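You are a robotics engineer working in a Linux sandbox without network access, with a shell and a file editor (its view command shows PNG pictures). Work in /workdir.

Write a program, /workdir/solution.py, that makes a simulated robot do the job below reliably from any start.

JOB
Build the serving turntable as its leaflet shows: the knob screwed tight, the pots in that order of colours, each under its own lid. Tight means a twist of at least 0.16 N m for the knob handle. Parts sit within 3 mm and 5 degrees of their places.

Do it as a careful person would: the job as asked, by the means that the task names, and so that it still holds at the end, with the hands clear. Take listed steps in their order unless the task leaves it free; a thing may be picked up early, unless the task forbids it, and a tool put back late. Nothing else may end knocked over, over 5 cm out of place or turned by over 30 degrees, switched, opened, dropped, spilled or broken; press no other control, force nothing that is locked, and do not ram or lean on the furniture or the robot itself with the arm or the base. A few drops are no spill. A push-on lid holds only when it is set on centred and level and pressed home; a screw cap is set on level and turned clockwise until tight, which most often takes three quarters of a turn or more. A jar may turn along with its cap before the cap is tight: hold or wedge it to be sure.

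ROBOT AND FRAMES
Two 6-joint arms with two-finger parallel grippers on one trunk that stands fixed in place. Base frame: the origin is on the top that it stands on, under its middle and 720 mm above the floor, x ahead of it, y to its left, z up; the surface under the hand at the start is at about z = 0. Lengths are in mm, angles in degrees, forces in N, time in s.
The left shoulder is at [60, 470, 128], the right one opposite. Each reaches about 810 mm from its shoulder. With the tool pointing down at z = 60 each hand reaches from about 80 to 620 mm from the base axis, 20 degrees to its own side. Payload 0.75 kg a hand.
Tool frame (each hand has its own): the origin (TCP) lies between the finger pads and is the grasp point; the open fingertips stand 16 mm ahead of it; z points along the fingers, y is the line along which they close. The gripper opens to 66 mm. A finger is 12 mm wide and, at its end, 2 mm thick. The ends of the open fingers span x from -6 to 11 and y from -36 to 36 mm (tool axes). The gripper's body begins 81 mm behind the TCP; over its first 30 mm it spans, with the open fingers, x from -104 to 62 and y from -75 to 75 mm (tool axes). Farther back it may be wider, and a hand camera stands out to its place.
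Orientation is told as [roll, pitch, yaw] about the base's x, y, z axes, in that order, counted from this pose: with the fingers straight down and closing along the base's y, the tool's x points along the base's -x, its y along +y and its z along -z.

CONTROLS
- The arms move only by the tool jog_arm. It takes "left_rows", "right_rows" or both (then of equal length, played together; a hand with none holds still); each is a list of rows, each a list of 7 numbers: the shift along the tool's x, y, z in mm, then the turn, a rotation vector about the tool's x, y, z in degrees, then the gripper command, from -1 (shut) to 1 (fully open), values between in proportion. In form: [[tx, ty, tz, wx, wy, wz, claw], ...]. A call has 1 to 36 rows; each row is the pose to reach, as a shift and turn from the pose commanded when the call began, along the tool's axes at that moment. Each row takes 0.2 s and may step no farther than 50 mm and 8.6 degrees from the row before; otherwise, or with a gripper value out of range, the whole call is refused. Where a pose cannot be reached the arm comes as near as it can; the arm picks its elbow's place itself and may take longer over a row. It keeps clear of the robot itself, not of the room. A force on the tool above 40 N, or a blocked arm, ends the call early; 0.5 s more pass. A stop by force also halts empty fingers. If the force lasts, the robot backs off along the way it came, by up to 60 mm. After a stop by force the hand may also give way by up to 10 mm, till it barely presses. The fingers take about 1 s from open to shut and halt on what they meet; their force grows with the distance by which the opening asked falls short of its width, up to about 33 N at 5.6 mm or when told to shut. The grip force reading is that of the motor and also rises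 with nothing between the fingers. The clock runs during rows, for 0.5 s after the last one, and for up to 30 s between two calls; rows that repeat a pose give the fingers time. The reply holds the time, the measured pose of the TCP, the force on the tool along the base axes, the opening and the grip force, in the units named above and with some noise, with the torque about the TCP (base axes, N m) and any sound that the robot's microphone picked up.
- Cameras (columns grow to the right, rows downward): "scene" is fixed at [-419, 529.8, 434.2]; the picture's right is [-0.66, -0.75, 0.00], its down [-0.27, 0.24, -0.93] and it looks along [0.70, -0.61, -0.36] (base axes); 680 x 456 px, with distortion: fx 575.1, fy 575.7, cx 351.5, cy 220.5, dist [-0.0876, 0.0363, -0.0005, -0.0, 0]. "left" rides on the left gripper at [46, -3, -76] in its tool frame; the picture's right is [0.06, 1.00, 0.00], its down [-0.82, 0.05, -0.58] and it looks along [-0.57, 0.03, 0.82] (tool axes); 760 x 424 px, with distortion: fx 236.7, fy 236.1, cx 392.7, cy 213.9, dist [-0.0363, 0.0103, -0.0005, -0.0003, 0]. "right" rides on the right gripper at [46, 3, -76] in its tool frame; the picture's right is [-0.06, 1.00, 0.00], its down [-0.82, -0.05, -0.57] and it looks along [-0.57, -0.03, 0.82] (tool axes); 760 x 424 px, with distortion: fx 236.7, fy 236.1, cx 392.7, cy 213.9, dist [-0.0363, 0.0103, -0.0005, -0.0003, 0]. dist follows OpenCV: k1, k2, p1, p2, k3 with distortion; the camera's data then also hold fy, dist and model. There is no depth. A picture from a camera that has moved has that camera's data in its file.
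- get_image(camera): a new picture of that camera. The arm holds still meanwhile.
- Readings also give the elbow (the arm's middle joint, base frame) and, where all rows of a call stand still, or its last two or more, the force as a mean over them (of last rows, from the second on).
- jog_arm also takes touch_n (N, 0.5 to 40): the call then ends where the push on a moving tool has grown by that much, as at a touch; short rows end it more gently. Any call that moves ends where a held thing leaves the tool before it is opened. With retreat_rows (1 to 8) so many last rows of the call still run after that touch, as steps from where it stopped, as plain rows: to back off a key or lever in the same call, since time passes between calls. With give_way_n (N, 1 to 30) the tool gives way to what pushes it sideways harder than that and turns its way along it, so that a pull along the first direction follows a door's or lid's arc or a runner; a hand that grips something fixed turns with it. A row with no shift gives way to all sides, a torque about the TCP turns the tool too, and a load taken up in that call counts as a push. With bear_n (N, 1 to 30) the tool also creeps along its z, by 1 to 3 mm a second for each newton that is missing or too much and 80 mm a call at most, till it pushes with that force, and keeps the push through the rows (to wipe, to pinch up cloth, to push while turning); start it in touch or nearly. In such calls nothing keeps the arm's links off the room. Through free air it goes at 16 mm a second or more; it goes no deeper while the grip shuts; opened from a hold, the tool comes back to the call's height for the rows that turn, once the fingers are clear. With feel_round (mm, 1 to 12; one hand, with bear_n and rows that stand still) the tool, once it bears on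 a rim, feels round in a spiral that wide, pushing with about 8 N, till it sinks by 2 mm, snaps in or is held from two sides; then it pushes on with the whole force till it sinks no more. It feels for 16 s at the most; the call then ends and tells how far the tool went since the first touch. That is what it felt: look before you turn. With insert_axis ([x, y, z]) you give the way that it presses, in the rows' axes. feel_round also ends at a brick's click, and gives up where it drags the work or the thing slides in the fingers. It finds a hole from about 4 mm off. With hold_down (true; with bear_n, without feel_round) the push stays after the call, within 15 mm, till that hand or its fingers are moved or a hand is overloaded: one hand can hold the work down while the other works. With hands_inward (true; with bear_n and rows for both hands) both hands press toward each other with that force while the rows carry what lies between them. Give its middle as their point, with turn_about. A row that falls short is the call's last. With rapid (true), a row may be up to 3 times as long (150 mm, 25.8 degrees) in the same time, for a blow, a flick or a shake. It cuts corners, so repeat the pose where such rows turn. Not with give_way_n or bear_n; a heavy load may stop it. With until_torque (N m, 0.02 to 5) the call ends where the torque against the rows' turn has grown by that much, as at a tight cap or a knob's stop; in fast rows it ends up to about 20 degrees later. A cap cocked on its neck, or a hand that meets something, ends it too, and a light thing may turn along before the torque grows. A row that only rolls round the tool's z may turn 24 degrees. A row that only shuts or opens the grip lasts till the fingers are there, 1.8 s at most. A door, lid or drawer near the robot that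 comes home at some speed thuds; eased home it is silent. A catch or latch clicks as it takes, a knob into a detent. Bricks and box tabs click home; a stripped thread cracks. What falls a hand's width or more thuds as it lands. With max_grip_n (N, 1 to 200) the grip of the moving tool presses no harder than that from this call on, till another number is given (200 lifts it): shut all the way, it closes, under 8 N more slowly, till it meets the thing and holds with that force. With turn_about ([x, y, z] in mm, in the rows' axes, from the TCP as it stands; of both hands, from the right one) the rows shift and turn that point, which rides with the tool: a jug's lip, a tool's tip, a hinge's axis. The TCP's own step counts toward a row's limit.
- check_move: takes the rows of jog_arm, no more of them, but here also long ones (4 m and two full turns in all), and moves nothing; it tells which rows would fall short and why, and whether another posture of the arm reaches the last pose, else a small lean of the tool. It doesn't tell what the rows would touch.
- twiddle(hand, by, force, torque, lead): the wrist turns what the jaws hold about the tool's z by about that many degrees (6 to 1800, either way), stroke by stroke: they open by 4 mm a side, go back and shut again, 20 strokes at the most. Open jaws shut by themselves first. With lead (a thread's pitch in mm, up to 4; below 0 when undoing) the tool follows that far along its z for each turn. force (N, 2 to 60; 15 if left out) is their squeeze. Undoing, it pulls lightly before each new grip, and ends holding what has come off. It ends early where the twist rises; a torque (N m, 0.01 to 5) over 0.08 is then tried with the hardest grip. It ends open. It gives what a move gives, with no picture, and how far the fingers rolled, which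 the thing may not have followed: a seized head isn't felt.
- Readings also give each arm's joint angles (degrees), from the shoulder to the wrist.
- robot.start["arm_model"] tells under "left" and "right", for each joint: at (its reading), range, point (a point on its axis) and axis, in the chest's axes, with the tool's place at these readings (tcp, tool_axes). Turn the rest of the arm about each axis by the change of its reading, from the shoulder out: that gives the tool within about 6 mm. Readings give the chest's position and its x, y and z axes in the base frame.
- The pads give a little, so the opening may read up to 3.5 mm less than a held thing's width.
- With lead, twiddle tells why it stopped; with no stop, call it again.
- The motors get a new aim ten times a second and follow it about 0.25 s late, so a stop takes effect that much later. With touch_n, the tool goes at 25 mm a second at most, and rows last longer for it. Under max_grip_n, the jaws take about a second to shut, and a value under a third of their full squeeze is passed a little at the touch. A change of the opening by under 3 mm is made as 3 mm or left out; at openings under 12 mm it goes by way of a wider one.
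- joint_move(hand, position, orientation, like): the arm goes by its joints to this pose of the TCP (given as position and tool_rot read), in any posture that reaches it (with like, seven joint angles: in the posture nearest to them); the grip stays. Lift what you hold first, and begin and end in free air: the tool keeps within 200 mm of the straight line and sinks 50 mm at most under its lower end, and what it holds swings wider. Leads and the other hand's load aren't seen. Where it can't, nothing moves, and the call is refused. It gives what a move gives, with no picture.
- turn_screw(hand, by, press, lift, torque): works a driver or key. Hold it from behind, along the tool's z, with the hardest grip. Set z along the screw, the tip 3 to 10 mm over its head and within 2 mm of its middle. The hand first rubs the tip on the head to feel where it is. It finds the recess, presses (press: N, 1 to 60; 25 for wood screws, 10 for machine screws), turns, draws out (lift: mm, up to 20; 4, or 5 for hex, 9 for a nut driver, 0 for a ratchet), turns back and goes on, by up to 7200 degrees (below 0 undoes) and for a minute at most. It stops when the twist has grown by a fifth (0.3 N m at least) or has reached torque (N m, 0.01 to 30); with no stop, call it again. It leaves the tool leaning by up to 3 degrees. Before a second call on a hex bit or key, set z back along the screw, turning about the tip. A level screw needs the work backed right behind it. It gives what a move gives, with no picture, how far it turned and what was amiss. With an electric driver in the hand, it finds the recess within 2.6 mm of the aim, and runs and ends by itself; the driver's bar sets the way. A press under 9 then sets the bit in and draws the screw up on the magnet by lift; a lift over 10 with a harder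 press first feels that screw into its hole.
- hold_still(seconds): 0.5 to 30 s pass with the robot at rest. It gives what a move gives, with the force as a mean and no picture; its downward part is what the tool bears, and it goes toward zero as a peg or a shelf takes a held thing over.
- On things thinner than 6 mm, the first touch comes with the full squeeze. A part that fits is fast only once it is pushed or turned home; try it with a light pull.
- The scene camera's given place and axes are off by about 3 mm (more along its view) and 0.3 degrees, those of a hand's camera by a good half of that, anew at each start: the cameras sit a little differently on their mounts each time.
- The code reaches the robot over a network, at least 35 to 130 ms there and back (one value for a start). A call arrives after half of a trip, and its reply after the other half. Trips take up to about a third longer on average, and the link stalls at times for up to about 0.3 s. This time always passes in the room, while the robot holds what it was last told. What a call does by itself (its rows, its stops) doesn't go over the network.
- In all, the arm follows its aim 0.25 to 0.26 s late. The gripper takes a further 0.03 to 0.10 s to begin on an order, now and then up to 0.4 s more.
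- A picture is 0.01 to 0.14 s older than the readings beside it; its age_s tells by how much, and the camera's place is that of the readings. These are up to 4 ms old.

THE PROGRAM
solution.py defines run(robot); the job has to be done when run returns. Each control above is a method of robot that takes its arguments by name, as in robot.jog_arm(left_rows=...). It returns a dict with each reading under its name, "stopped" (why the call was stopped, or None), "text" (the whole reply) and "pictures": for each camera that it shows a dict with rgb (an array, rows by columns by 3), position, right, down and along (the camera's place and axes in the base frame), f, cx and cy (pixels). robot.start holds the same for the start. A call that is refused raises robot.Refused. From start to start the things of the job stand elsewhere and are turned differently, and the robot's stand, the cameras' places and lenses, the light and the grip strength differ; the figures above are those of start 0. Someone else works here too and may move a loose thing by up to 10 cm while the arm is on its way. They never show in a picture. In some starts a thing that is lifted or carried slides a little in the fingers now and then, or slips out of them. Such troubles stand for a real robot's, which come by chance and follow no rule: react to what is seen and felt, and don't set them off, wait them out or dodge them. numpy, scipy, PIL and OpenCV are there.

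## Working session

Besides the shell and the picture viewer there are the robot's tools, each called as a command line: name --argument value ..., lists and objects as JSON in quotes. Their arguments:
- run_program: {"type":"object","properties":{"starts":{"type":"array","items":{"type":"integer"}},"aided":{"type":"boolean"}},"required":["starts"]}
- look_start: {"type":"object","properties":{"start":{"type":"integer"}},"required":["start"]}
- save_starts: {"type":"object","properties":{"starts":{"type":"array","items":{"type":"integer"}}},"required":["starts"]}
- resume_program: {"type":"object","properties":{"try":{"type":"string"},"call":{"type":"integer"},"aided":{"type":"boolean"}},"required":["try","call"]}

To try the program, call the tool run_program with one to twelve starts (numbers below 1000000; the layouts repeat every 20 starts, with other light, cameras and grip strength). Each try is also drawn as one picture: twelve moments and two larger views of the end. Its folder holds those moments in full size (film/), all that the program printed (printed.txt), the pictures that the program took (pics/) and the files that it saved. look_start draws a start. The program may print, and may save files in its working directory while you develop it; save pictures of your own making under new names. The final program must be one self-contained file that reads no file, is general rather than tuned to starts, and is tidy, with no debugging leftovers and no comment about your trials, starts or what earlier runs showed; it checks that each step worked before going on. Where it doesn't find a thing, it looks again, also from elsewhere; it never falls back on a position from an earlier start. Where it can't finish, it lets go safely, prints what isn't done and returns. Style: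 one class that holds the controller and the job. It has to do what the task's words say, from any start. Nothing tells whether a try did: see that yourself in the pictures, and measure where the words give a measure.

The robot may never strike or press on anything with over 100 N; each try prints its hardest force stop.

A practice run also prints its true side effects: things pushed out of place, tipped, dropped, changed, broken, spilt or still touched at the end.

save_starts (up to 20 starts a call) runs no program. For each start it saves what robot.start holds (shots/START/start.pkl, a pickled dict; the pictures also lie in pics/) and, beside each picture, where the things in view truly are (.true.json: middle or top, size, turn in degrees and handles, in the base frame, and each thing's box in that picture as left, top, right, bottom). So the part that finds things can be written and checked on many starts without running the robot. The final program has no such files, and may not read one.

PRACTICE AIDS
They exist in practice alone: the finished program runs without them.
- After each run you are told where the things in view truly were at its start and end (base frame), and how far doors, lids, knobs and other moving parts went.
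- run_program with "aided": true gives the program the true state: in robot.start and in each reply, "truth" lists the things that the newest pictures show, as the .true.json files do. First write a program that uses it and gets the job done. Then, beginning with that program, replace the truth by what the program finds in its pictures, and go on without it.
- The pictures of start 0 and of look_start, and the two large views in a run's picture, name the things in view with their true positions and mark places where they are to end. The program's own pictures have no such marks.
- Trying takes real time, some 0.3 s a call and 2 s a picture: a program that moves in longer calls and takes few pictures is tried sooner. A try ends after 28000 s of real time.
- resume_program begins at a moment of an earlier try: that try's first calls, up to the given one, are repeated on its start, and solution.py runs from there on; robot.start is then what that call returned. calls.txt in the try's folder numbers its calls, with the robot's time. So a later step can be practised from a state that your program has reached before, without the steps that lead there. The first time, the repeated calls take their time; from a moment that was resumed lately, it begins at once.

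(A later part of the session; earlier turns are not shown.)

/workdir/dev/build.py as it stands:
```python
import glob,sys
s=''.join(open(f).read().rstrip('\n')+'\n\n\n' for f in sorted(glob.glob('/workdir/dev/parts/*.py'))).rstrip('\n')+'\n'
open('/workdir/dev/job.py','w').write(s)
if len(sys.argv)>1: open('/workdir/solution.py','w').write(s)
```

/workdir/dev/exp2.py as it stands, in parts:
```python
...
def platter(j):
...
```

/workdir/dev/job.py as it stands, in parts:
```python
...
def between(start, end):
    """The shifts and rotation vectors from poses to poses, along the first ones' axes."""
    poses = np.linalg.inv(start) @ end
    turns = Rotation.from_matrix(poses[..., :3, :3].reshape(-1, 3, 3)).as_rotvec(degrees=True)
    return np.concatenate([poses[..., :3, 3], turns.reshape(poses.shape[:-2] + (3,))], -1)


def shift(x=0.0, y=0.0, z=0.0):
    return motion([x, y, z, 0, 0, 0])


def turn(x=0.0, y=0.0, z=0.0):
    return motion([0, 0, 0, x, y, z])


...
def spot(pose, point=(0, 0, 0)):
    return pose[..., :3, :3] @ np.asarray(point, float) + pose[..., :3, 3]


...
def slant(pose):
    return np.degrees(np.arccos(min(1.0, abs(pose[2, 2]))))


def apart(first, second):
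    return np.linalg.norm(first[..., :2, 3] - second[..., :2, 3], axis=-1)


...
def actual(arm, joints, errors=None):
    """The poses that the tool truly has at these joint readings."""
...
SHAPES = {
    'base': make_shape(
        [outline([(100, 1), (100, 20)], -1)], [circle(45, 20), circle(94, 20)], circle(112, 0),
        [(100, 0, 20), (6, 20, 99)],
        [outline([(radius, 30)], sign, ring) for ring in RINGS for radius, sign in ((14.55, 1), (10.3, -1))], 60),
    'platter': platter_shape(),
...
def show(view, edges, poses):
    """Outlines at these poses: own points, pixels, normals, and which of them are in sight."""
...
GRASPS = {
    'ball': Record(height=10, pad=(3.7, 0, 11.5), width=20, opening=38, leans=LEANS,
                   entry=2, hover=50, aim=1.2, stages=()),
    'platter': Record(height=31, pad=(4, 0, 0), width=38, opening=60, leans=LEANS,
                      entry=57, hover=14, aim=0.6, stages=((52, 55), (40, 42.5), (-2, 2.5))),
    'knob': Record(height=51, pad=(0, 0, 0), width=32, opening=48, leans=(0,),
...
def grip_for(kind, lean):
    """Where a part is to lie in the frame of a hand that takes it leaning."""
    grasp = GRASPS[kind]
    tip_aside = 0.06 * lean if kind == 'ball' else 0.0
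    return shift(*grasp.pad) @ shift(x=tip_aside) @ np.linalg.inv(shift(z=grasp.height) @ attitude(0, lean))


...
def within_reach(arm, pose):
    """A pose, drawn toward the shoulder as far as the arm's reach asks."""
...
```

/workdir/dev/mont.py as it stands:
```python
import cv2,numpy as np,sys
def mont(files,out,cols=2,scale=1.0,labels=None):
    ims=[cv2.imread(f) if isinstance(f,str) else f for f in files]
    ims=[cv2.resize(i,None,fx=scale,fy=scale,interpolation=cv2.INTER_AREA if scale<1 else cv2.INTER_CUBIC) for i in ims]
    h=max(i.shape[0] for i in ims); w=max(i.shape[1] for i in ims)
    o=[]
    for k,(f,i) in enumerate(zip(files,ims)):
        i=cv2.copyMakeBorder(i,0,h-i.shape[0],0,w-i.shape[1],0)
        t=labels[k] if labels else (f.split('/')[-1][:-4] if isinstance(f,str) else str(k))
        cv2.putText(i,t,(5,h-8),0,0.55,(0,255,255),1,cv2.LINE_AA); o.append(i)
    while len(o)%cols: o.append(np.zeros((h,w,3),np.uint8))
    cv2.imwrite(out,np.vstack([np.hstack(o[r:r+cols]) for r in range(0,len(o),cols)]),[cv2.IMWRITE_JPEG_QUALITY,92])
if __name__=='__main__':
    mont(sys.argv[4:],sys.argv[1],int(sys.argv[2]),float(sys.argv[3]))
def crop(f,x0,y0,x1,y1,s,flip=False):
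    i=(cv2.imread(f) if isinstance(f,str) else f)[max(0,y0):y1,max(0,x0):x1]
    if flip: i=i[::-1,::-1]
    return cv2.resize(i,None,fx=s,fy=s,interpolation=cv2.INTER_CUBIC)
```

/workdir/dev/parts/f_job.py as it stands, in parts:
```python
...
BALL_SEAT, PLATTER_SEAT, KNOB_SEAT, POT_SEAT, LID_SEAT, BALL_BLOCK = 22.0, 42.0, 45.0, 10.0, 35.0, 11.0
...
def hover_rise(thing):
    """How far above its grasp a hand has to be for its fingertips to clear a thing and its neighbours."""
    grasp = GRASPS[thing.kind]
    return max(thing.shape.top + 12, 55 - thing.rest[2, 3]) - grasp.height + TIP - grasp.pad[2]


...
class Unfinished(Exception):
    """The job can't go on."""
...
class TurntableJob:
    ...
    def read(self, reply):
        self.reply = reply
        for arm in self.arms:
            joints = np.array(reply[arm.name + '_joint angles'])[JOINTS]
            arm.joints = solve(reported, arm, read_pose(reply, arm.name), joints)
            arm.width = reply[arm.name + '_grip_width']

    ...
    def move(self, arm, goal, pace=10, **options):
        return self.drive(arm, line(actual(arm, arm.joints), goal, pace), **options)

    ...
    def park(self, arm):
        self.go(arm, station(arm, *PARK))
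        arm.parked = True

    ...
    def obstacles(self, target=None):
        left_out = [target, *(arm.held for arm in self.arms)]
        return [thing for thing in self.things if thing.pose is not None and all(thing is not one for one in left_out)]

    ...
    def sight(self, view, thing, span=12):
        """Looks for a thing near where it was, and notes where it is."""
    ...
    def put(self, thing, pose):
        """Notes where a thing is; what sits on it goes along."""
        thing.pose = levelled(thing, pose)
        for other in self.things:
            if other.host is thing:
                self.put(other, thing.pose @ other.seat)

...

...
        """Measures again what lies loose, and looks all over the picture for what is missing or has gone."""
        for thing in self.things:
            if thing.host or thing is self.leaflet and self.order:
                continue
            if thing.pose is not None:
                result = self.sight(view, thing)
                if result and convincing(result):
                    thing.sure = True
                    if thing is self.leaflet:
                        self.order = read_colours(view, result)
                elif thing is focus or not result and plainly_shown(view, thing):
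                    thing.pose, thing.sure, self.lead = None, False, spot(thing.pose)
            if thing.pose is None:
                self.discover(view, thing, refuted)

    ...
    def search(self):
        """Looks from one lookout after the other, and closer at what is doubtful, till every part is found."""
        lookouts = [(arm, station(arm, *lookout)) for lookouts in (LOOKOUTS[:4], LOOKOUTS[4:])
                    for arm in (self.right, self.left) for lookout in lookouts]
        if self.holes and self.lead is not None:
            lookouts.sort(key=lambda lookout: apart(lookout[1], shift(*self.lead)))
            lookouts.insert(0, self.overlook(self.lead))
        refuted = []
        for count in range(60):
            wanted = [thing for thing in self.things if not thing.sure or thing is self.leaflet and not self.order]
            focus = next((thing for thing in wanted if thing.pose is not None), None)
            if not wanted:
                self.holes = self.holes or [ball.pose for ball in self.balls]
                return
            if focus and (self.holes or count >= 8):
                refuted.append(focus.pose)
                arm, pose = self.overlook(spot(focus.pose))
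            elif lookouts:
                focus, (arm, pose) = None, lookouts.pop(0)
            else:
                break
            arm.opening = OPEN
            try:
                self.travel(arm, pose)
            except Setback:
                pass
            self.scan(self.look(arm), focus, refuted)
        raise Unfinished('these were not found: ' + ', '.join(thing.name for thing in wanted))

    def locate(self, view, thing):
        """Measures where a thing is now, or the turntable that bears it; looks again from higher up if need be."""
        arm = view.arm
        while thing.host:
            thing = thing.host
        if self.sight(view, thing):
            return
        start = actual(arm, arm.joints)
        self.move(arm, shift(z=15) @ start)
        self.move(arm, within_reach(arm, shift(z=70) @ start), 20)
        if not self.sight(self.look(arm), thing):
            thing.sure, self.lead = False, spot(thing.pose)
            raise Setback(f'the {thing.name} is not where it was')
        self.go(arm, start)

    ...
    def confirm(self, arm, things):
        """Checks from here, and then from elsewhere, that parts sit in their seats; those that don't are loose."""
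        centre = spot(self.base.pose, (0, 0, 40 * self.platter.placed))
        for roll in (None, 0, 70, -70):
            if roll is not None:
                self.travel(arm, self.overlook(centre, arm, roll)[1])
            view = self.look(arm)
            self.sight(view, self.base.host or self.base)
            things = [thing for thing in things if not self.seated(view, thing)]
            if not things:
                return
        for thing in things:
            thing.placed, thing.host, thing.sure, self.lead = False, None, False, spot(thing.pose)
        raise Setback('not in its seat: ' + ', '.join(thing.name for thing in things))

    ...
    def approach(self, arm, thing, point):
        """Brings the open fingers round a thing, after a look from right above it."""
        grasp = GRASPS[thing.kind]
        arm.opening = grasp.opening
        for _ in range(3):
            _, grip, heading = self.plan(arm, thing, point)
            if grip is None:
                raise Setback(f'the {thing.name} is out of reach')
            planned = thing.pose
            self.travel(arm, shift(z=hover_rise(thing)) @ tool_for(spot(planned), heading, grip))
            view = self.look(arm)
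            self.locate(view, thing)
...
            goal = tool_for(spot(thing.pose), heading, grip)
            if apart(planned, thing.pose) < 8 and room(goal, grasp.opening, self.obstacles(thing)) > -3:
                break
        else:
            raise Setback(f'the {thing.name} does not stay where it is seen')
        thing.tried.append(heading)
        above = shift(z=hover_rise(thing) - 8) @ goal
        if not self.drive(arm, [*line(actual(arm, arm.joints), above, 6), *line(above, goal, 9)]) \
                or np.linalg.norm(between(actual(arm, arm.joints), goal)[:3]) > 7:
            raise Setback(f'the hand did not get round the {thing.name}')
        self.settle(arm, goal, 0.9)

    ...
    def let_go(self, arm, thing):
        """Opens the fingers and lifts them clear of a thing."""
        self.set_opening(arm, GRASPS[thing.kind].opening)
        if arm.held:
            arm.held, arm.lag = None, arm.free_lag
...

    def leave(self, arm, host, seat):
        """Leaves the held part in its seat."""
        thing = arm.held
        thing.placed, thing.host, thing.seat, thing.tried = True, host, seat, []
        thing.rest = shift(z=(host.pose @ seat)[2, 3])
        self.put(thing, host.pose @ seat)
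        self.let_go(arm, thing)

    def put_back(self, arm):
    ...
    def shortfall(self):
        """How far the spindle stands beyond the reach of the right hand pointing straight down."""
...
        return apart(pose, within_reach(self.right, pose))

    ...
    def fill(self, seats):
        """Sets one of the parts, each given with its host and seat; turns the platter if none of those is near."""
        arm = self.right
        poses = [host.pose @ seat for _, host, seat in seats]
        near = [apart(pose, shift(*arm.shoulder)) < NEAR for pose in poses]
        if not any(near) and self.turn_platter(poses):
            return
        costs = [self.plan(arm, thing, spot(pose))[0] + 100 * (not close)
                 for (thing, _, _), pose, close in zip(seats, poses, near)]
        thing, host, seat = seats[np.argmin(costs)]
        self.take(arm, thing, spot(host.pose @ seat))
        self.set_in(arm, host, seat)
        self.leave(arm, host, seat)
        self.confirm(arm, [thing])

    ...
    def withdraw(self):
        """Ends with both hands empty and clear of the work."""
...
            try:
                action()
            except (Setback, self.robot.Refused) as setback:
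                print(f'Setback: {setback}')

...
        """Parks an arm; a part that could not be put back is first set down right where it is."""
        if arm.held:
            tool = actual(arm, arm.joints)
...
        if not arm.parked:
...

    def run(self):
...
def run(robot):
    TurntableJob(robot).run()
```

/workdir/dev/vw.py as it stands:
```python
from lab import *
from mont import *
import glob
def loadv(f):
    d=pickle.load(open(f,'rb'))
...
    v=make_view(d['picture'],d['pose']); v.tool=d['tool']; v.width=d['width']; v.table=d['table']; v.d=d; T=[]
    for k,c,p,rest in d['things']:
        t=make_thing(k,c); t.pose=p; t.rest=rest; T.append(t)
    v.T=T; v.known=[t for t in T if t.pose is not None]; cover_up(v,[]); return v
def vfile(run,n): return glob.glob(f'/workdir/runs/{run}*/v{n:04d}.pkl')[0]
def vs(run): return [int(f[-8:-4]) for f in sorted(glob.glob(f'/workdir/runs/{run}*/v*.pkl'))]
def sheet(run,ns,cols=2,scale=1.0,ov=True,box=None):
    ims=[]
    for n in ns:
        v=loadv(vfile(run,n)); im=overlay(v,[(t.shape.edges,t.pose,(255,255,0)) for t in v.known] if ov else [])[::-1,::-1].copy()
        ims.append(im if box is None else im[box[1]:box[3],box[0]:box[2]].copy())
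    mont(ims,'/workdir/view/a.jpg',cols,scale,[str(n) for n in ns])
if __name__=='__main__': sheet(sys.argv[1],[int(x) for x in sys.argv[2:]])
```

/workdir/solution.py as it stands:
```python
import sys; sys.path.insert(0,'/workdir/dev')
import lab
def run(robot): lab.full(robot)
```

```bash
cd /workdir/dev; df -h /workdir | tail -1; cat > ed.py <<'E'
def sub(p,*pairs):
    p='/workdir/dev/parts/'+p; s=open(p).read()
    for a,b in pairs:
        assert s.count(a)==1,(p,a,s.count(a))
        s=s.replace(a,b)
    open(p,'w').write(s)
E
python - <<'E'
from ed import sub
sub('f_job.py',
("""    def scan(self, view, things, focus=None, refuted=()):""","""    def scan(self, view, focus, refuted):"""),
("""        for thing in things:
            if thing.host or thing is self.leaflet and self.order:""","""        for thing in self.things:
            if thing.host or thing is self.leaflet and self.order:"""),
("self.scan(self.look(arm), self.things, focus, refuted)","self.scan(self.look(arm), focus, refuted)"),
("""            self.scan(view, [other for other in self.obstacles(thing) if apart(other.pose, thing.pose) < 200])
""","""            for other in self.obstacles(thing):
                if other.kind in GRASPS and not other.placed and apart(other.pose, thing.pose) < 130:
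                    self.sight(view, other)
"""),
("""        self.put(thing, thing.pose)
        self.let_go(arm, thing)
""","""        self.let_go(arm, thing)
"""),
("self.move(arm, shift(z=hover_rise(thing)) @ actual(arm, arm.joints), 8)","self.move(arm, within_reach(arm, shift(z=hover_rise(thing)) @ actual(arm, arm.joints)), 8)"),
("""        pose = self.platter.pose @ shift(z=KNOB_SEAT + GRASPS['knob'].entry + 14) @ np.linalg.inv(grip_for('knob', 0))
""","""        pose = self.platter.pose @ shift(z=KNOB_SEAT + hover_rise(self.knob) + 4) @ np.linalg.inv(grip_for('knob', 0))
"""),
("""        arm, centre = self.right, shift(*spot(self.platter.pose))

        def spin(angle):
            return centre @ turn(z=angle) @ np.linalg.inv(centre)
""","""        arm = self.right

        def spin(angle):
            return self.platter.pose @ turn(z=angle) @ np.linalg.inv(self.platter.pose)
"""),
("""        centre, start = shift(*spot(self.platter.pose)), actual(arm, arm.joints)
""","""        start = actual(arm, arm.joints)
"""),
("""        for action in (self.free_hands, *(partial(self.park, arm) for arm in self.arms if not arm.parked)):
            try:
                action()
            except (Setback, self.robot.Refused) as setback:
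                print(f'Setback: {setback}')
""","""        for action in (self.free_hands, *(partial(self.retire, arm) for arm in self.arms)):
            try:
                action()
            except (Setback, self.robot.Refused) as setback:
                print(f'Setback: {setback}')

    def retire(self, arm):
        \"\"\"Parks an arm; a part that could not be put back is first set down right where it is.\"\"\"
        if arm.held:
            tool = actual(arm, arm.joints)
            self.move(arm, shift(z=-spot(tool @ arm.grip)[2]) @ tool, 5, touch_n=8)
            self.let_go(arm, arm.held)
        if not arm.parked:
            self.park(arm)
"""),
)
E
python build.py
cat > lab.py <<'E'
# development harness around the job: logging, overlays, checkpoints
import pickle,sys,time,traceback,copy,os
from job import *
import job
np.set_printoptions(precision=1,suppress=True,linewidth=220)
LOG=[None]
def note(*a):
    if LOG[0] is None: LOG[0]=open('log.txt','w')
    print(*a,file=LOG[0],flush=True)
def both(*a): print(*a); note(*a)
class Counter:
    def __init__(s,robot,n=0): s.r=robot; s.n=n; s.start=robot.start; s.Refused=robot.Refused; s.last=None; s.truth={}
    def __getattr__(s,k):
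        f=getattr(s.r,k)
        def g(**a):
            s.n+=1
            try: r=f(**a)
            except s.Refused as e: both(f'  [{s.n}] REFUSED',str(e)[:200]); raise
            s.last=r; t=r.get('text','')
            if r.get('stopped') or 'reach' in t or 'short' in t: (note if 'torque grew' in str(r.get('stopped')) else both)(f'  [{s.n}] {k} STOP',(r.get('stopped') or t[-200:])[:200])
            if any(w in t.lower() for w in('sound','heard','click','thud')): both(f'  [{s.n}] SOUND',[l[:150] for l in t.split('\n') if any(w in l.lower() for w in('sound','heard','click','thud'))])
            return r
        return g
def overlay(v,items):
    im=v.picture['rgb'][...,::-1].copy()
    for edges,P,col in items:
        _,u,_,seen=show(v,edges,P)
        for x in u[seen].round().astype(int): im[min(max(x[1],0),423),min(max(x[0],0),759)]=col
    return im
def rs(r): return f'seen {r.seen:.2f} sup {r.support:.2f} like {r.likeness:.2f}'
class Lab(TurntableJob):
    verbose=True; until=None
    def log(s,*a): note(f'[{s.robot.n}|{s.reply["clock"]:.0f}s]',*a)
    def look(s,arm):
        v=super().look(arm); v.n=s.robot.n; p=dict(v.picture); p['rgb']=cv2.imencode('.png',p['rgb'])[1]
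        pickle.dump(dict(picture=p,pose=v.pose,tool=v.tool,width=v.width,table=v.table,arm=arm.name,held=arm.held and arm.held.name,grip=arm.grip,things=[(t.kind,t.colour,t.pose,t.rest) for t in s.things]),open(f'v{v.n:04d}.pkl','wb'))
        s.log('look',arm.name,spot(v.tool)); return v
    def measure(s,view,thing,span,*a,**k):
        r=super().measure(view,thing,span,*a,**k)
        if r or span<100: s.log('  see' if span<100 else '  FIND',thing.name,'none' if r is None else f'{spot(r.pose)} {rs(r)} tilt {slant(r.pose):.1f}'+(f' d={spot(r.pose)-spot(thing.pose)}' if thing.pose is not None else ''))
        return r
    def check_grip(s,view):
        g=view.arm.grip; r=super().check_grip(view)
        s.log('  grip',view.arm.held.name,'none' if r is None else f'{between(g,view.arm.grip)} {rs(r)} w {view.arm.width}'); return r
    def state(s,arm,goal=None,tag=''):
        T=actual(arm,arm.joints); s.log(tag,'at',spot(T),'' if goal is None else f'err {spot(T)-spot(goal)} rot {between(goal,T)[3:]}','w',arm.width,'F',s.reply[arm.name+'_contact_force'],'T',s.reply[arm.name+'_ft_torque'])
    def shut(s,arm,thing):
        T=actual(arm,arm.joints); s.log('shut on',thing.name,'lean %.0f'%slant(T),'j6 %.0f'%arm.joints[5],'in tool',between(T,thing.pose@shift(z=GRASPS[thing.kind].height))[:3])
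        try: super().shut(arm,thing)
        finally: s.log('  width',arm.width)
    def insert(s,arm,goal):
        s.state(arm,goal,'insert '+arm.held.name); s.goal=goal; ok=super().insert(arm,goal); s.goal=None; s.log('  inserted',ok); return ok
    def drive(s,arm,poses,*a,**k):
        ok=super().drive(arm,poses,*a,**k)
        if getattr(s,'goal',None) is not None: s.state(arm,s.goal,'    spiral' if len(poses)==33 else '    down')
        return ok
    def roll(s,arm,angle,pace,**k):
        ok=super().roll(arm,angle,pace,**k)
        if angle>-150: s.state(arm,None,f'  roll {ok} j6 {arm.joints[5]:.0f}')
        return ok
    def free_hands(s):
        s.goal=None; super().free_hands()
    def step(s):
        s.save(s.robot.n)
        if s.until and s.until(s): raise Unfinished('stop asked')
        try: return super().step()
        except Setback as e: s.log('SETBACK',e); print(f'[{s.robot.n}]',end=' '); raise
    def search(s):
        n=s.robot.n; super().search()
        if s.robot.n>n: s.log('searched in',s.robot.n-n,'calls'); s.summary()
    def save(s,tag):
        d={k:v for k,v in s.__dict__.items() if k not in('robot','reply','until')}
        pickle.dump((s.robot.n,d),open(f'ck_{tag}.pkl','wb')); note('=== STEP',s.robot.n,'placed',sum(t.placed for t in s.things),'real %.0f'%(time.time()-T0))
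    @classmethod
    def load(cls,robot,path):
        n,d=pickle.load(open(path,'rb')); s=cls.__new__(cls); s.__dict__.update(d); s.robot=Counter(robot,n); s.reply=robot.start
        for t in s.things: t.shape=SHAPES[t.kind]
        if 'left_position' in robot.start: s.read(robot.start)
        return s
    def summary(s):
        note('order',s.order); note('errors',s.left.errors,s.right.errors)
        note({t.name:None if t.pose is None else tuple(spot(t.pose)[:2].round().astype(int).tolist()) for t in s.things if t.kind!='ball'},[None if t.pose is None else tuple(spot(t.pose)[:2].round().astype(int).tolist()) for t in s.balls])
T0=time.time()
def full(robot): Lab(Counter(robot)).run()
E
python - <<'E'
s=open('/workdir/dev/vw.py').read()
s=s.replace("d=pickle.load(open(f,'rb')); v=","d=pickle.load(open(f,'rb'))\n    if d['picture']['rgb'].ndim<3: d['picture']['rgb']=cv2.imdecode(d['picture']['rgb'],1)\n    v=")
open('/workdir/dev/vw.py','w').write(s)
E
cat > use.sh <<'E'
#!/bin/bash
# use.sh            -> full logged run ; use.sh RUN CALL -> resume from a checkpoint
cd /workdir/dev; python build.py
if [ -z "$1" ]; then B="lab.full(robot)"; else B="lab.Lab.load(robot,'/workdir/runs/$1/ck_$2.pkl').run()"; fi
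printf "import sys; sys.path.insert(0,'/workdir/dev')\nimport lab\ndef run(robot): $B\n" > ../solution.py
E
chmod +x use.sh; ./use.sh; python -c "import lab,vw"
```

```text
/dev/vda        252G  2.4G   79G   3% /
```

run_program --starts '[0,19]'

```text
start 0: the program ran to its end; ended at 1047 s after 625 calls; force stops 0; side effects: none; picture: runs/020_start0/film.png
truly, at the start (base frame, mm): turntable base middle [356.0, -89.0, 50.0], turned -83.0 degrees; steel ball middle [147.0, 332.0, 21.0], turned -87.0 degrees; steel ball middle [150.0, 280.0, 21.0], turned -87.0 degrees; steel ball middle [153.0, 228.0, 21.0], turned -87.0 degrees; steel ball middle [156.0, 176.0, 21.0], turned -87.0 degrees; steel ball middle [159.0, 124.0, 21.0], turned -87.0 degrees; steel ball middle [162.0, 72.0, 21.0], turned -87.0 degrees; platter middle [352.0, 186.0, 22.0], turned -89.0 degrees; relish pot middle [395.0, -267.0, 21.0], turned -108.0 degrees; pot lid middle [119.0, -331.0, 16.0], turned -123.0 degrees; relish pot middle [551.0, -261.0, 21.0], turned -115.0 degrees; pot lid middle [147.0, -180.0, 16.0], turned -119.0 degrees; relish pot middle [295.0, -285.0, 21.0], turned -97.0 degrees; pot lid middle [296.0, -471.0, 16.0], turned -117.0 degrees; relish pot middle [522.0, -397.0, 21.0], turned -111.0 degrees; pot lid middle [217.0, -317.0, 16.0], turned -87.0 degrees
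truly, at the end (base frame, mm): turntable base middle [353.0, -91.0, 50.0], turned 47.0 degrees; platter middle [355.0, -91.0, 64.0], turned 28.0 degrees; relish pot middle [406.0, -36.0, 73.0], turned -88.0 degrees; pot lid middle [406.0, -36.0, 102.0], turned -88.0 degrees; relish pot middle [317.0, -23.0, 73.0], turned -159.0 degrees; pot lid middle [147.0, -179.0, 16.0], turned -118.0 degrees; relish pot middle [278.0, -104.0, 73.0], turned -75.0 degrees; pot lid middle [277.0, -103.0, 102.0], turned 2.0 degrees; relish pot middle [342.0, -167.0, 73.0], turned -64.0 degrees; pot lid middle [341.0, -167.0, 102.0], turned -15.0 degrees; relish pot middle [423.0, -123.0, 73.0], turned -92.0 degrees; pot lid middle [423.0, -122.0, 102.0], turned -5.0 degrees; knob handle middle [353.0, -91.0, 114.0], turned -134.0 degrees; rosette middle [340.0, 430.0, 8.0], turned -90.0 degrees; ceiling beam middle [320.0, 491.0, 15.0], turned 0.0 degrees; rosette middle [400.0, 430.0, 8.0], turned -90.0 degrees
[137] Setback: the ball was not gripped
[218] Setback: the platter is not where it was
[494] Setback: the yellow lid is not where it was
[568] Setback: the platter is not where it was
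Not done, as these were not found: platter. Not placed: blue lid.

start 19: the program ran to its end; ended at 500 s after 284 calls; force stops 0; side effects: none; picture: runs/020_start19/film.png
truly, at the start (base frame, mm): turntable base middle [367.0, 16.0, 50.0], turned -97.0 degrees; steel ball middle [211.0, 292.0, 21.0], turned -106.0 degrees; steel ball middle [197.0, 242.0, 21.0], turned -106.0 degrees; steel ball middle [183.0, 192.0, 21.0], turned -106.0 degrees; steel ball middle [169.0, 142.0, 21.0], turned -106.0 degrees; steel ball middle [155.0, 92.0, 21.0], turned -106.0 degrees; steel ball middle [141.0, 42.0, 21.0], turned -106.0 degrees; platter middle [370.0, 259.0, 22.0], turned -90.0 degrees; relish pot middle [418.0, -165.0, 21.0], turned -88.0 degrees; pot lid middle [172.0, -358.0, 16.0], turned -122.0 degrees; relish pot middle [490.0, -170.0, 21.0], turned -90.0 degrees; pot lid middle [232.0, -155.0, 16.0], turned -72.0 degrees; relish pot middle [342.0, -148.0, 21.0], turned -89.0 degrees; pot lid middle [265.0, -350.0, 16.0], turned -110.0 degrees; relish pot middle [533.0, -270.0, 21.0], turned -71.0 degrees; pot lid middle [118.0, -145.0, 16.0], turned -120.0 degrees
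truly, at the end (base frame, mm): turntable base middle [376.0, -11.0, 50.0], turned -84.0 degrees; platter middle [376.0, -12.0, 64.0], turned -98.0 degrees; relish pot middle [418.0, -165.0, 21.0], turned -88.0 degrees; pot lid middle [172.0, -358.0, 16.0], turned -122.0 degrees; relish pot middle [490.0, -170.0, 21.0], turned -90.0 degrees; pot lid middle [232.0, -155.0, 16.0], turned -72.0 degrees; relish pot middle [342.0, -148.0, 21.0], turned -90.0 degrees; pot lid middle [265.0, -350.0, 16.0], turned -110.0 degrees; relish pot middle [533.0, -270.0, 21.0], turned -71.0 degrees; pot lid middle [118.0, -145.0, 16.0], turned -120.0 degrees; relish pot middle [396.0, -281.0, 21.0], turned -114.0 degrees; pot lid middle [193.0, -257.0, 16.0], turned -56.0 degrees; knob handle middle [376.0, -11.0, 121.0], turned -137.0 degrees; rosette middle [280.0, 530.0, 8.0], turned -90.0 degrees; rosette middle [220.0, 530.0, 8.0], turned -90.0 degrees; rosette middle [340.0, 530.0, 8.0], turned -90.0 degrees
  [217] jog_arm STOP stopped in row 13 (right hand): the held thing left the tool; the commanded pose is now the measured one
[221] Setback: the thread of the knob has not taken
Not done, as these were not found: knob. Not placed: red pot, green pot, yellow pot, blue pot, white pot, red lid, green lid, yellow lid, blue lid, white lid, knob. The knob is not tight.
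```

```bash
cd /workdir/runs/020_start0; grep -E "STEP|searched|SETBACK" log.txt | cut -c1-100 | paste -sd' ' | sed 's/=== STEP/|/g' | cut -c1-1800; echo; awk '/STEP 20[0-9]|STEP 21[0-9]/{f=1} /shut on.*pot/{exit} f' log.txt | grep -vE "look|FIND|pot|lid" | cut -c1-150 | head -90
```

```text
| 0 placed 0 real 0 [81|145s] searched in 53 calls | 97 placed 1 real 139 | 111 placed 2 real 160 | 133 placed 3 real 190 [137|236s] SETBACK the ball was not gripped | 139 placed 3 real 200 [143|245s] searched in 4 calls | 167 placed 4 real 234 | 182 placed 5 real 257 | 204 placed 6 real 287 [218|353s] SETBACK the platter is not where it was | 219 placed 6 real 306 [223|360s] searched in 4 calls | 255 placed 7 real 360 | 291 placed 8 real 466 | 359 placed 8 real 600 | 375 placed 9 real 625 | 393 placed 10 real 648 | 412 placed 11 real 673 | 428 placed 12 real 698 | 436 placed 12 real 716 | 452 placed 13 real 741 | 468 placed 14 real 765 | 489 placed 15 real 795 [494|838s] SETBACK the yellow lid is not where it was | 495 placed 15 real 802 [499|844s] searched in 4 calls | 520 placed 16 real 836 | 546 placed 17 real 901 | 556 placed 17 real 928 [568|950s] SETBACK the platter is not where it was | 574 placed 17 real 956

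=== STEP 204 placed 6 real 287
[206|334s]   see base [352.4 -84.8  -0. ] seen 0.20 sup 0.83 like 0.63 tilt 0.1 d=[ 0.1  0.1 -0. ]
[207|334s]   see base [352.4 -84.8   0. ] seen 0.20 sup 0.84 like 0.63 tilt 0.1 d=[-0.  0.  0.]
[207|334s]   see ball none
[207|334s]   see ball none
[207|334s]   see ball [ 425.7 -116.2   17.9] seen 1.00 sup 0.79 like 0.87 tilt 0.7 d=[ 4.  -2.7 -4.1]
[207|334s]   see ball [282.8 -54.4  25.3] seen 0.42 sup 0.80 like 0.70 tilt 0.3 d=[-0.3  1.6  3.3]
[207|334s]   see ball [ 363.3 -162.7   19.9] seen 1.00 sup 0.64 like 0.86 tilt 0.5 d=[ 1.1 -3.6 -2.1]
[207|334s]   see ball [340.9 -10.3  23.2] seen 1.00 sup 0.72 like 0.84 tilt 0.3 d=[-1.7  0.2  1.2]
[209|336s]   see base [352.1 -85.2   0.3] seen 0.21 sup 0.83 like 0.65 tilt 0.1 d=[-0.3 -0.4  0.3]
[209|336s]   see ball none
[209|336s]   see ball none
[209|336s]   see ball [ 419.1 -109.9   25.1] seen 1.00 sup 0.53 like 0.87 tilt 0.8 d=[-2.3  4.1  3.1]
[211|340s]   see base [352.1 -85.1   0.4] seen 0.30 sup 0.89 like 0.59 tilt 0.0 d=[-0.1  0.1  0.4]
[211|340s]   see ball none
[211|340s]   see ball [411.3 -39.3  20.6] seen 1.00 sup 0.64 like 0.87 tilt 1.2 d=[-0.3  0.1 -1.4]
[211|340s]   see ball [ 422.6 -114.9   20.8] seen 1.00 sup 0.83 like 0.88 tilt 0.9 d=[ 1.2 -1.1 -1.2]
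[213|345s]   see base [351.9 -84.7   0.7] seen 0.27 sup 0.89 like 0.63 tilt 0.1 d=[-0.2  0.4  0.7]
[213|345s]   see ball [ 292.5 -129.    24.4] seen 1.00 sup 0.72 like 0.84 tilt 1.3 d=[0.1 1.3 2.4]
[215|350s]   see platter none
[218|353s]   see platter none
[218|353s] SETBACK the platter is not where it was
=== STEP 219 placed 6 real 306
[221|358s]   see base none
[221|358s]   see platter none
[221|358s]   see knob none
[223|360s]   see base none
[223|360s]   see platter [325.8 258.9   0.1] seen 0.83 sup 0.86 like 0.63 tilt 0.1 d=[-0.1  0.1  0.1]
[223|360s]   see knob none
[223|360s] searched in 4 calls
order ('white', 'blue', 'yellow', 'green', 'red')
errors [-0.1 -0.1  0.2 -1.1  2.4 -0.2 -1.   2.   2.5  0.1  0.4 -0.1 -0.1 -0.2 -0.   0.2  0.1 -0. ] [-0.6 -0.1  0.4  3.5  0.   3.4  1.  -2.   1.2  0.1 
[225|364s]   see base [352.4 -85.1   0.4] seen 0.26 sup 0.89 like 0.58 tilt 0.1 d=[ 0.5 -0.4  0.4]
[226|364s]   see base [352.4 -85.1   0.2] seen 0.27 sup 0.89 like 0.58 tilt 0.2 d=[ 0.  -0.   0.2]
[226|364s]   see ball [ 293.8 -132.7   20.3] seen 0.62 sup 0.80 like 0.83 tilt 0.8 d=[ 0.9 -1.9 -1.7]
[226|364s]   see ball [406.5 -40.4  26.1] seen 0.79 sup 0.61 like 0.72 tilt 0.8 d=[-5.4 -0.9  4.1]
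[226|364s]   see ball [ 417.2 -104.2   25.2] seen 1.00 sup 0.60 like 0.65 tilt 0.1 d=[-4.5  9.6  3.2]
[226|364s]   see ball [283.5 -54.1  27.2] seen 1.00 sup 0.91 like 0.85 tilt 0.6 d=[0.4 2.3 5.2]
[226|364s]   see ball [ 364.4 -163.    19.7] seen 1.00 sup 0.68 like 0.87 tilt 0.9 d=[ 2.2 -3.6 -2.3]
[226|364s]   see ball [340.9 -10.7  24.1] seen 1.00 sup 0.68 like 0.85 tilt 0.9 d=[-1.8  0.1  2.1]
[228|366s]   see base [352.2 -85.    0.5] seen 0.27 sup 0.88 like 0.59 tilt 0.1 d=[-0.3  0.1  0.5]
[228|366s]   see ball [406.4 -40.5  26.2] seen 0.83 sup 0.71 like 0.72 tilt 0.4 d=[-5.4 -1.1  4.2]
[228|366s]   see ball [ 425.9 -111.5   19.8] seen 1.00 sup 0.53 like 0.68 tilt 0.7 d=[ 4.5  2.3 -2.2]
[230|370s]   see base [352.1 -85.2   0.7] seen 0.33 sup 0.89 like 0.59 tilt 0.1 d=[-0.1 -0.2  0.7]
[230|370s]   see ball [411.1 -39.7  22.2] seen 1.00 sup 0.72 like 0.86 tilt 0.4 d=[-0.5 -0.1  0.2]
[230|370s]   see ball [ 423.1 -115.2   20.3] seen 1.00 sup 0.79 like 0.88 tilt 0.2 d=[ 1.8 -1.3 -1.7]
[232|375s]   see platter [326.1 260.1   0.6] seen 0.55 sup 0.77 like 0.40 tilt 0.2 d=[0.3 1.2 0.6]
[237|381s] shut on platter lean 30 j6 -2 in tool [4.6 0.1 0.6]
[238|382s]   width 36.4
[240|384s]   grip platter none
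[242|389s]   grip platter none
[249|397s] insert platter at [353.8 -89.6 141.4] err [-0.2 -1.2 65.6] rot [ 0.   0.2 -0.1] w 36.4 F [3.2, -7.3, -3.7] T [0.17, 0.04, 0.0]
[250|398s]     down at [353.4 -88.4 128.7] err [-0.6  0.  52.9] rot [-0.   0.1 -0.2] w 36.4 F [6.3, -11.6, -2.0] T [0.12, 0.07, 0.02]
[251|400s]     down at [353.3 -88.  111.9] err [-0.7  0.4 36.1] rot [0.2 0.2 0.2] w 36.4 F [-1.3, 3.6, -0.5] T [-0.15, -0.05, 0.03]
[252|403s]     down at [354.7 -89.2  76. ] err [ 0.7 -0.8  0.2] rot [-0.3  0.  -0.1] w 36.4 F [0.9, -2.3, 10.9] T [0.27, 0.18, -0.07]
[252|403s]   inserted True
[255|407s]   see platter [352.8 -85.   42.3] seen 0.51 sup 0.75 like 0.39 tilt 0.2 d=[-0.   0.9  0.3]
=== STEP 255 placed 7 real 360
[258|414s]   see knob [ 373.1 -489.9    0.1] seen 1.00 sup 0.91 like 0.68 tilt 0.1 d=[ 2.8 -8.1  0.1]
[260|415s]   see knob [ 373.4 -489.8    0. ] seen 1.00 sup 0.87 like 0.68 tilt 0.1 d=[0.2 0.1 0. ]
[261|418s] shut on knob lean 0 j6 -3 in tool [0.  0.6 0.8]
[262|419s]   width 30.2
[264|421s]   grip knob [ 0.9  0.4  2.2  0.9 -2.4  0. ] seen 0.71 sup 0.87 like 0.58 w 30.2
[266|426s]   grip knob [ 1.4 -0.2 -0.1 -0.4 -2.2 -0. ] seen 0.67 sup 0.87 like 0.44 w 30.2
[266|426s]   see platter [352.8 -85.3  41.4] seen 0.47 sup 0.80 like 0.60 tilt 0.2 d=[-0.  -0.3 -0.6]
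[271|431s] insert knob at [353.9 -84.  154.6] err [ 0.2 -0.2 18. ] rot [-0.2 -0.4 -0.3] w 30.2 F [6.5, 9.2, 0.6] T [-0.15, 0.05, -0.02]
[272|433s]     down at [354.3 -83.6 150. ] err [ 0.6  0.1 13.4] rot [-0.2 -0.7 -0.2] w 30.2 F [2.9, 4.0, 15.8] T [-0.21, 0.22, -0.01]
[273|440s]     spiral at [354.6 -83.3 150.1] err [ 0.9  0.4 13.5] rot [-0.2 -0.9 -0.3] w 30.2 F [-6.6, -8.1, 5.9] T [0.07, 0.08, 0.02]
[274|448s]     spiral at [355.  -82.9 150. ] err [ 1.3  0.9 13.4] rot [-0.3 -0.5 -0.1] w 30.2 F [-6.8, -9.0, 5.7] T [0.07, 0.09, -0.02]
[274|448s]   inserted False
[276|449s]   grip knob [-0.7  0.3  0.4  0.5  0.8 -0. ] seen 0.67 sup 0.70 like 0.50 w 30.2
[276|449s]   see platter [352.8 -85.3  41.6] seen 0.50 sup 0.83 like 0.62 tilt 0.2 d=[-0.   0.  -0.4]
[277|450s] insert knob at [353.4 -83.4 152.4] err [-0.1  0.2 16.2] rot [-0.  0.  0.] w 30.2 F [7.5, 8.3, 1.8] T [-0.11, 0.11, -0.01]
[278|452s]     down at [353.9 -82.9 149.8] err [ 0.4  0.8 13.6] rot [-0.1 -0.9  0. ] w 30.2 F [3.7, 3.4, 17.4] T [-0.18, 0.25, -0.01]
[279|459s]     spiral at [354.1 -83.3 149.9] err [ 0.6  0.3 13.6] rot [-0.2 -0.6 -0.3] w 30.2 F [-7.8, -7.9, 4.3] T [0.16, 0.09, 0.03]
[280|467s]     spiral at [354.9 -82.3 150. ] err [ 1.4  1.3 13.7] rot [-0.3 -0.6 -0.5] w 30.2 F [-7.5, -8.7, 5.7] T [0.05, 0.05, 0.01]
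[280|467s]   inserted False
[282|468s]   grip knob [-2.3 -0.2  0.1 -0.6  3.8  0. ] seen 0.71 sup 0.67 like 0.39 w 30.2
[282|468s]   see platter [352.8 -85.3  41.7] seen 0.49 sup 0.79 like 0.61 tilt 0.2 d=[ 0.  -0.  -0.3]
[283|470s] insert knob at [353.5 -84.5 153.8] err [ 0.3  0.1 17.5] rot [0.1 0.  0.3] w 30.2 F [6.3, 9.1, 1.3] T [-0.12, 0.15, 0.0]
[284|472s]     down at [354.3 -84.1 149.6] err [ 1.1  0.6 13.2] rot [ 0.1 -1.   0. ] w 30.2 F [3.0, 3.5, 15.4] T [-0.06, 0.16, -0.03]
[285|479s]     spiral at [355.2 -84.8 149.4] err [ 2.  -0.2 13.1] rot [-0.2 -0.6  0.2] w 30.2 F [-5.9, -8.0, 3.7] T [0.03, 0.03, 0.05]
[286|487s]     spiral at [353.6 -84.  145. ] err [0.4 0.6 8.7] rot [-0.1  0.2 -0.5] w 30.2 F [-8.2, -9.8, -0.4] T [0.08, 0.06, 0.01]
[286|487s]   inserted True
[289|497s]   roll True j6 135 at [353.3 -86.1 143.3]  w 30.2 F [-0.2, -1.9, 7.4] T [-0.01, 0.3, 0.12]
=== STEP 291 placed 8 real 466
[293|505s]   see platter [353.6 -84.4  41.5] seen 0.54 sup 0.83 like 0.64 tilt 0.3 d=[ 0.8  0.9 -0.5]
[296|510s]   see platter [353.6 -84.9  41.9] seen 0.48 sup 0.77 like 0.57 tilt 0.2 d=[-0.1 -0.5 -0.1]
[298|512s] shut on knob lean 0 j6 -160 in tool [-0.5  0.3  1. ]
[299|513s]   width 30.4
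```

```bash
cd /workdir/runs/020_start0; awk '/STEP 291/{f=1} /STEP 359/{exit} f' log.txt | grep -E "roll|STOP" | cut -c1-130; echo; awk '/STEP 546/{f=1} f' log.txt | grep -vE "FIND" | cut -c1-130 | head -30; cd ../020_start19; awk '/shut on platter/{f=1} f' log.txt | grep -E "shut|roll|insert|down|spiral|grip|STOP|platter" | cut -c1-150 | head -36
```

```text
[300|521s]   roll True j6 135 at [352.9 -85.  141.7]  w 30.4 F [-0.1, -0.7, -4.3] T [-0.03, 0.03, 0.02]
[307|536s]   roll True j6 135 at [351.1 -87.3 138.3]  w 30.4 F [2.2, 3.6, -1.0] T [-0.15, 0.26, 0.07]
[314|550s]   roll True j6 135 at [351.3 -86.2 136.9]  w 30.4 F [-0.4, 1.0, 0.7] T [-0.11, 0.25, 0.03]
[325|570s]   roll True j6 134 at [351.  -86.7 137.6]  w 30.4 F [5.6, 7.0, 1.5] T [-0.03, 0.33, 0.05]
[331|583s]   roll True j6 134 at [352.5 -88.4 136.6]  w 30.4 F [-1.9, -4.3, 0.2] T [0.04, 0.26, 0.04]
[340|601s]   roll True j6 135 at [352.4 -87.9 138.2]  w 30.2 F [-2.5, -3.2, 1.8] T [-0.09, 0.25, 0.04]
[346|614s]   roll True j6 134 at [351.1 -89.3 137.5]  w 30.2 F [1.0, -1.0, -3.4] T [0.1, 0.02, 0.09]
  [351] jog_arm STOP stopped in row 5 (right hand): the torque grew by the amount asked; the commanded pose is now the measured on
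[352|623s]   roll False j6 -126 at [349.  -87.2 137.8]  w 30.4 F [1.0, 0.9, -0.5] T [0.14, 0.0, -0.05]
[354|626s]   roll True j6 -117 at [348.9 -87.3 137.7]  w 30.4 F [3.1, 3.7, 15.9] T [-0.3, 0.25, 0.25]
[355|628s]   roll True j6 -107 at [348.9 -87.2 137.6]  w 30.2 F [3.2, 3.5, 15.9] T [-0.28, 0.26, 0.3]
[356|630s]   roll True j6 -98 at [348.6 -86.8 137. ]  w 30.2 F [0.6, -0.2, 7.5] T [-0.13, 0.12, 0.27]

=== STEP 546 placed 17 real 901
[548|918s] look right [ 361.6 -161.2  110.6]
[548|918s]   see platter [348.7 -86.8  41.6] seen 0.23 sup 0.51 like 0.53 tilt 0.6 d=[-0.1  0.1 -0.4]
[551|923s] shut on red pot lean 0 j6 -3 in tool [3.2 0.6 0.4]
[552|924s]   width 54.9
[556|931s] look right [ 419.  -113.1  112.8]
[556|931s]   see platter none
[556|931s]   see red lid [ 419.1 -117.6   86.8] seen 1.00 sup 0.80 like 0.53 tilt 5.7 d=[-0.7 -1.6 -0.2]
=== STEP 556 placed 17 real 928
[558|936s] look right [ 143.9 -174.1   68.6]
[558|936s]   see blue lid [ 143.7 -178.1    0.3] seen 0.94 sup 0.93 like 0.88 tilt 0.1 d=[-0.2 -1.2  0.3]
[560|939s] shut on blue lid lean 0 j6 -3 in tool [ 4.1 -0.1  9.4]
[561|940s]   width 14.2
[563|942s] look right [ 144.3 -175.4   46. ]
[563|942s]   grip blue lid [ 0.2  0.3 -0.6  0.9 -0.1  0. ] seen 0.58 sup 0.84 like 0.73 w 14.2
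[565|946s] look right [309.3 -19.1 164.7]
[565|946s]   grip blue lid [-0.2 -0.7  0.6 -1.4  0.3 -0. ] seen 0.58 sup 0.80 like 0.74 w 14.2
[565|946s]   see platter none
[568|950s] look right [307.3 -25.7 230.6]
[568|950s]   see platter none
[568|950s] SETBACK the platter is not where it was
=== STEP 574 placed 17 real 956
[576|966s] look right [349.3 -86.6 196. ]
[576|966s]   see platter [349.7 -86.6  41.1] seen 0.33 sup 0.54 like 0.58 tilt 0.6 d=[ 1.   0.2 -0.9]
[576|966s]   see blue lid none
[578|970s] look right [ 144.9 -177.6  160.6]
[578|970s]   see blue lid [ 143.8 -176.6   -0.1] seen 1.00 sup 0.93 like 0.88 tilt 0.0 d=[ 0.1  1.5 -0.1]
[580|972s] look right [ 143.5 -178.   160.5]
[580|972s]   see blue lid [ 144.1 -176.9   -0.2] seen 1.00 sup 0.93 like 0.88 tilt 0.0 d=[ 0.3 -0.3 -0.2]
[582|976s] look right [ 140.5 -210.1  270.4]
[158|250s] shut on platter lean 10 j6 6 in tool [ 3.4 -0.2  0.7]
[161|253s]   grip platter [ 0.1  0.4  0.  -0.2 -0.4  0. ] seen 0.45 sup 0.72 like 0.37 w 37.4
[163|258s]   grip platter [-0. -0.  0.  0. -0.  0.] seen 0.44 sup 0.71 like 0.41 w 37.4
[170|265s] insert platter at [371.7  10.5 136.4] err [-0.7 -0.3 62.2] rot [-0.  -0.1 -0.4] w 37.4 F [9.4, -11.6, -0.4] T [0.13, 0.15, -0.02]
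[171|267s]     down at [372.4  10.5 124.3] err [-0.1 -0.2 50.1] rot [-0.2  0.  -0.2] w 37.4 F [0.0, 0.2, -0.6] T [0.14, 0.15, 0.01]
[172|268s]     down at [372.8  10.5 112. ] err [ 0.3 -0.2 37.8] rot [-0.2 -0.1 -0.1] w 37.4 F [1.6, -1.5, 0.4] T [0.1, 0.12, -0.01]
[173|272s]     down at [372.9  10.5  73.9] err [ 0.5 -0.3 -0.2] rot [-0.2  0.2 -0.2] w 37.4 F [0.0, 1.0, 9.8] T [0.18, 0.22, 0.01]
[173|272s]   inserted True
[176|275s]   see platter [371.   13.8  41.7] seen 0.46 sup 0.79 like 0.52 tilt 0.3 d=[-0.2  0.1 -0.3]
[179|283s]   see platter [371.2  13.9  41.8] seen 0.44 sup 0.79 like 0.53 tilt 0.1 d=[ 0.2  0.  -0.2]
[180|285s] shut on platter lean 10 j6 1 in tool [ 4.2  0.4 -0.5]
[186|295s]   see platter [353.3 -13.9  41.7] seen 0.49 sup 0.78 like 0.55 tilt 0.1 d=[ 0.4  1.2 -0.3]
[189|302s] shut on knob lean 0 j6 1 in tool [-0.2 -0.   0.1]
[192|305s]   grip knob [ 1.1  0.1  2.3  0.7 -2.5 -0. ] seen 0.71 sup 0.87 like 0.59 w 30.4
[194|310s]   grip knob [ 1.4 -0.7 -0.8 -0.8 -1.8  0. ] seen 0.67 sup 0.76 like 0.45 w 30.4
[194|310s]   see platter [353.3 -13.9  41.4] seen 0.47 sup 0.81 like 0.56 tilt 0.2 d=[ 0.   0.  -0.6]
[201|318s] insert knob at [352.9 -13.6 152.5] err [-0.9 -0.8 15.9] rot [-0.   0.2  0. ] w 30.4 F [-3.2, -6.7, -1.1] T [-0.01, 0.01, 0.02]
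[202|319s]     down at [353.  -12.9 149.7] err [-0.8 -0.  13.1] rot [-0.  -0.5  0. ] w 30.4 F [7.0, 11.4, 7.0] T [-0.22, 0.14, 0.01]
[203|327s]     spiral at [355.2 -12.7 149.3] err [ 1.4  0.1 12.8] rot [-0.1 -0.2 -0.3] w 30.4 F [-9.8, -13.2, -0.1] T [0.1, -0.02, -0.02]
[204|334s]     spiral at [355.7 -11.7 149.1] err [ 1.9  1.1 12.6] rot [-0.  -0.2 -0.1] w 30.4 F [-8.3, -12.7, 1.4] T [0.1, -0.02, 0.03]
[204|334s]   inserted False
[206|337s]   grip knob [ 0.6  0.1  1.3  0.1 -1.2 -0. ] seen 0.67 sup 0.70 like 0.47 w 30.4
[206|337s]   see platter [353.5 -13.9  41.7] seen 0.46 sup 0.82 like 0.61 tilt 0.1 d=[ 0.2 -0.  -0.3]
[213|345s] insert knob at [355.3 -13.  153.1] err [ 0.3  0.5 17.9] rot [ 0.3  0.2 -0.2] w 30.4 F [1.5, 4.0, -1.8] T [0.04, -0.08, -0.02]
[214|346s]     down at [354.8 -14.  149.5] err [-0.2 -0.6 14.2] rot [-0.5 -0.7 -0.1] w 30.4 F [7.3, 12.9, 6.3] T [-0.17, 0.14, 0.01]
[215|354s]     spiral at [356.8 -13.1 148.8] err [ 1.8  0.3 13.5] rot [-0.3 -0.2 -0. ] w 30.4 F [-7.7, -12.7, 1.3] T [0.05, 0.0, 0.01]
[216|361s]     spiral at [355.1 -13.3 143.8] err [0.1 0.1 8.6] rot [ 0.4  0.6 -0.4] w 30.4 F [-12.4, -20.2, -2.2] T [0.14, -0.02, 0.06]
[216|361s]   inserted True
  [217] jog_arm STOP stopped in row 13 (right hand): the held thing left the tool; the commanded pose is now the measured one
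[220|372s]   roll True j6 135 at [349.5  -9.5 147. ]  w 0.0 F [3.7, 5.5, 0.7] T [-0.07, -0.01, 0.02]
[225|388s]   see platter none
[227|391s]   see platter none
[230|398s]   see platter none
[233|405s]   see platter none
[236|412s]   see platter none
[239|418s]   see platter none
```

```bash
cd /workdir/dev; awk '/STEP 133/{f=1} /STEP 167/{exit} f' ../runs/020_start0/log.txt | grep -E "shut|width|see ball|FIND ball" | cut -c1-130 | head -12;  awk '/STEP 489/{f=1} /STEP 520/{exit} f' ../runs/020_start0/log.txt | grep -E "yellow lid" | cut -c1-130 | head -6; python -c "
from vw import *
sheet('020_start0',[207,215,218,556,565,576])"
```

```text
[135|232s]   see ball [147.5 230.7   9.7] seen 1.00 sup 0.79 like 0.88 tilt 0.0 d=[ 1.8  1.4 -1.3]
[135|232s]   see ball none
[135|232s]   see ball none
[136|235s] shut on ball lean 20 j6 -0 in tool [ 5.3 -0.  10.9]
[137|236s]   width 37.3
[141|243s]   FIND ball [144.6 232.6  10.5] seen 1.00 sup 0.57 like 0.86 tilt 0.0
[141|243s]   see ball [140.1 282.2  11.4] seen 1.00 sup 0.79 like 0.73 tilt 0.0 d=[-2.8 -2.3  0.4]
[141|243s]   see ball none
[143|245s]   see ball [144.9 232.4  10.6] seen 1.00 sup 0.72 like 0.82 tilt 0.0 d=[ 0.3 -0.3 -0.4]
[143|245s]   see ball [140.5 282.9  10.6] seen 1.00 sup 0.60 like 0.77 tilt 0.0 d=[ 0.4  0.7 -0.4]
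[143|245s]   see ball none
[145|249s]   see ball [146.6 232.8  10.7] seen 1.00 sup 0.64 like 0.88 tilt 0.0 d=[ 1.7  0.4 -0.3]
[491|835s]   see yellow lid none
[494|838s]   see yellow lid none
[494|838s] SETBACK the yellow lid is not where it was
[497|842s]   see yellow lid none
[497|842s]   FIND yellow lid [ 295.8 -467.2    0.2] seen 1.00 sup 0.93 like 0.71 tilt 0.1
[499|844s]   see yellow lid [ 295.7 -467.6    0.3] seen 1.00 sup 0.93 like 0.73 tilt 0.0 d=[-0.1 -0.4  0.3]
```

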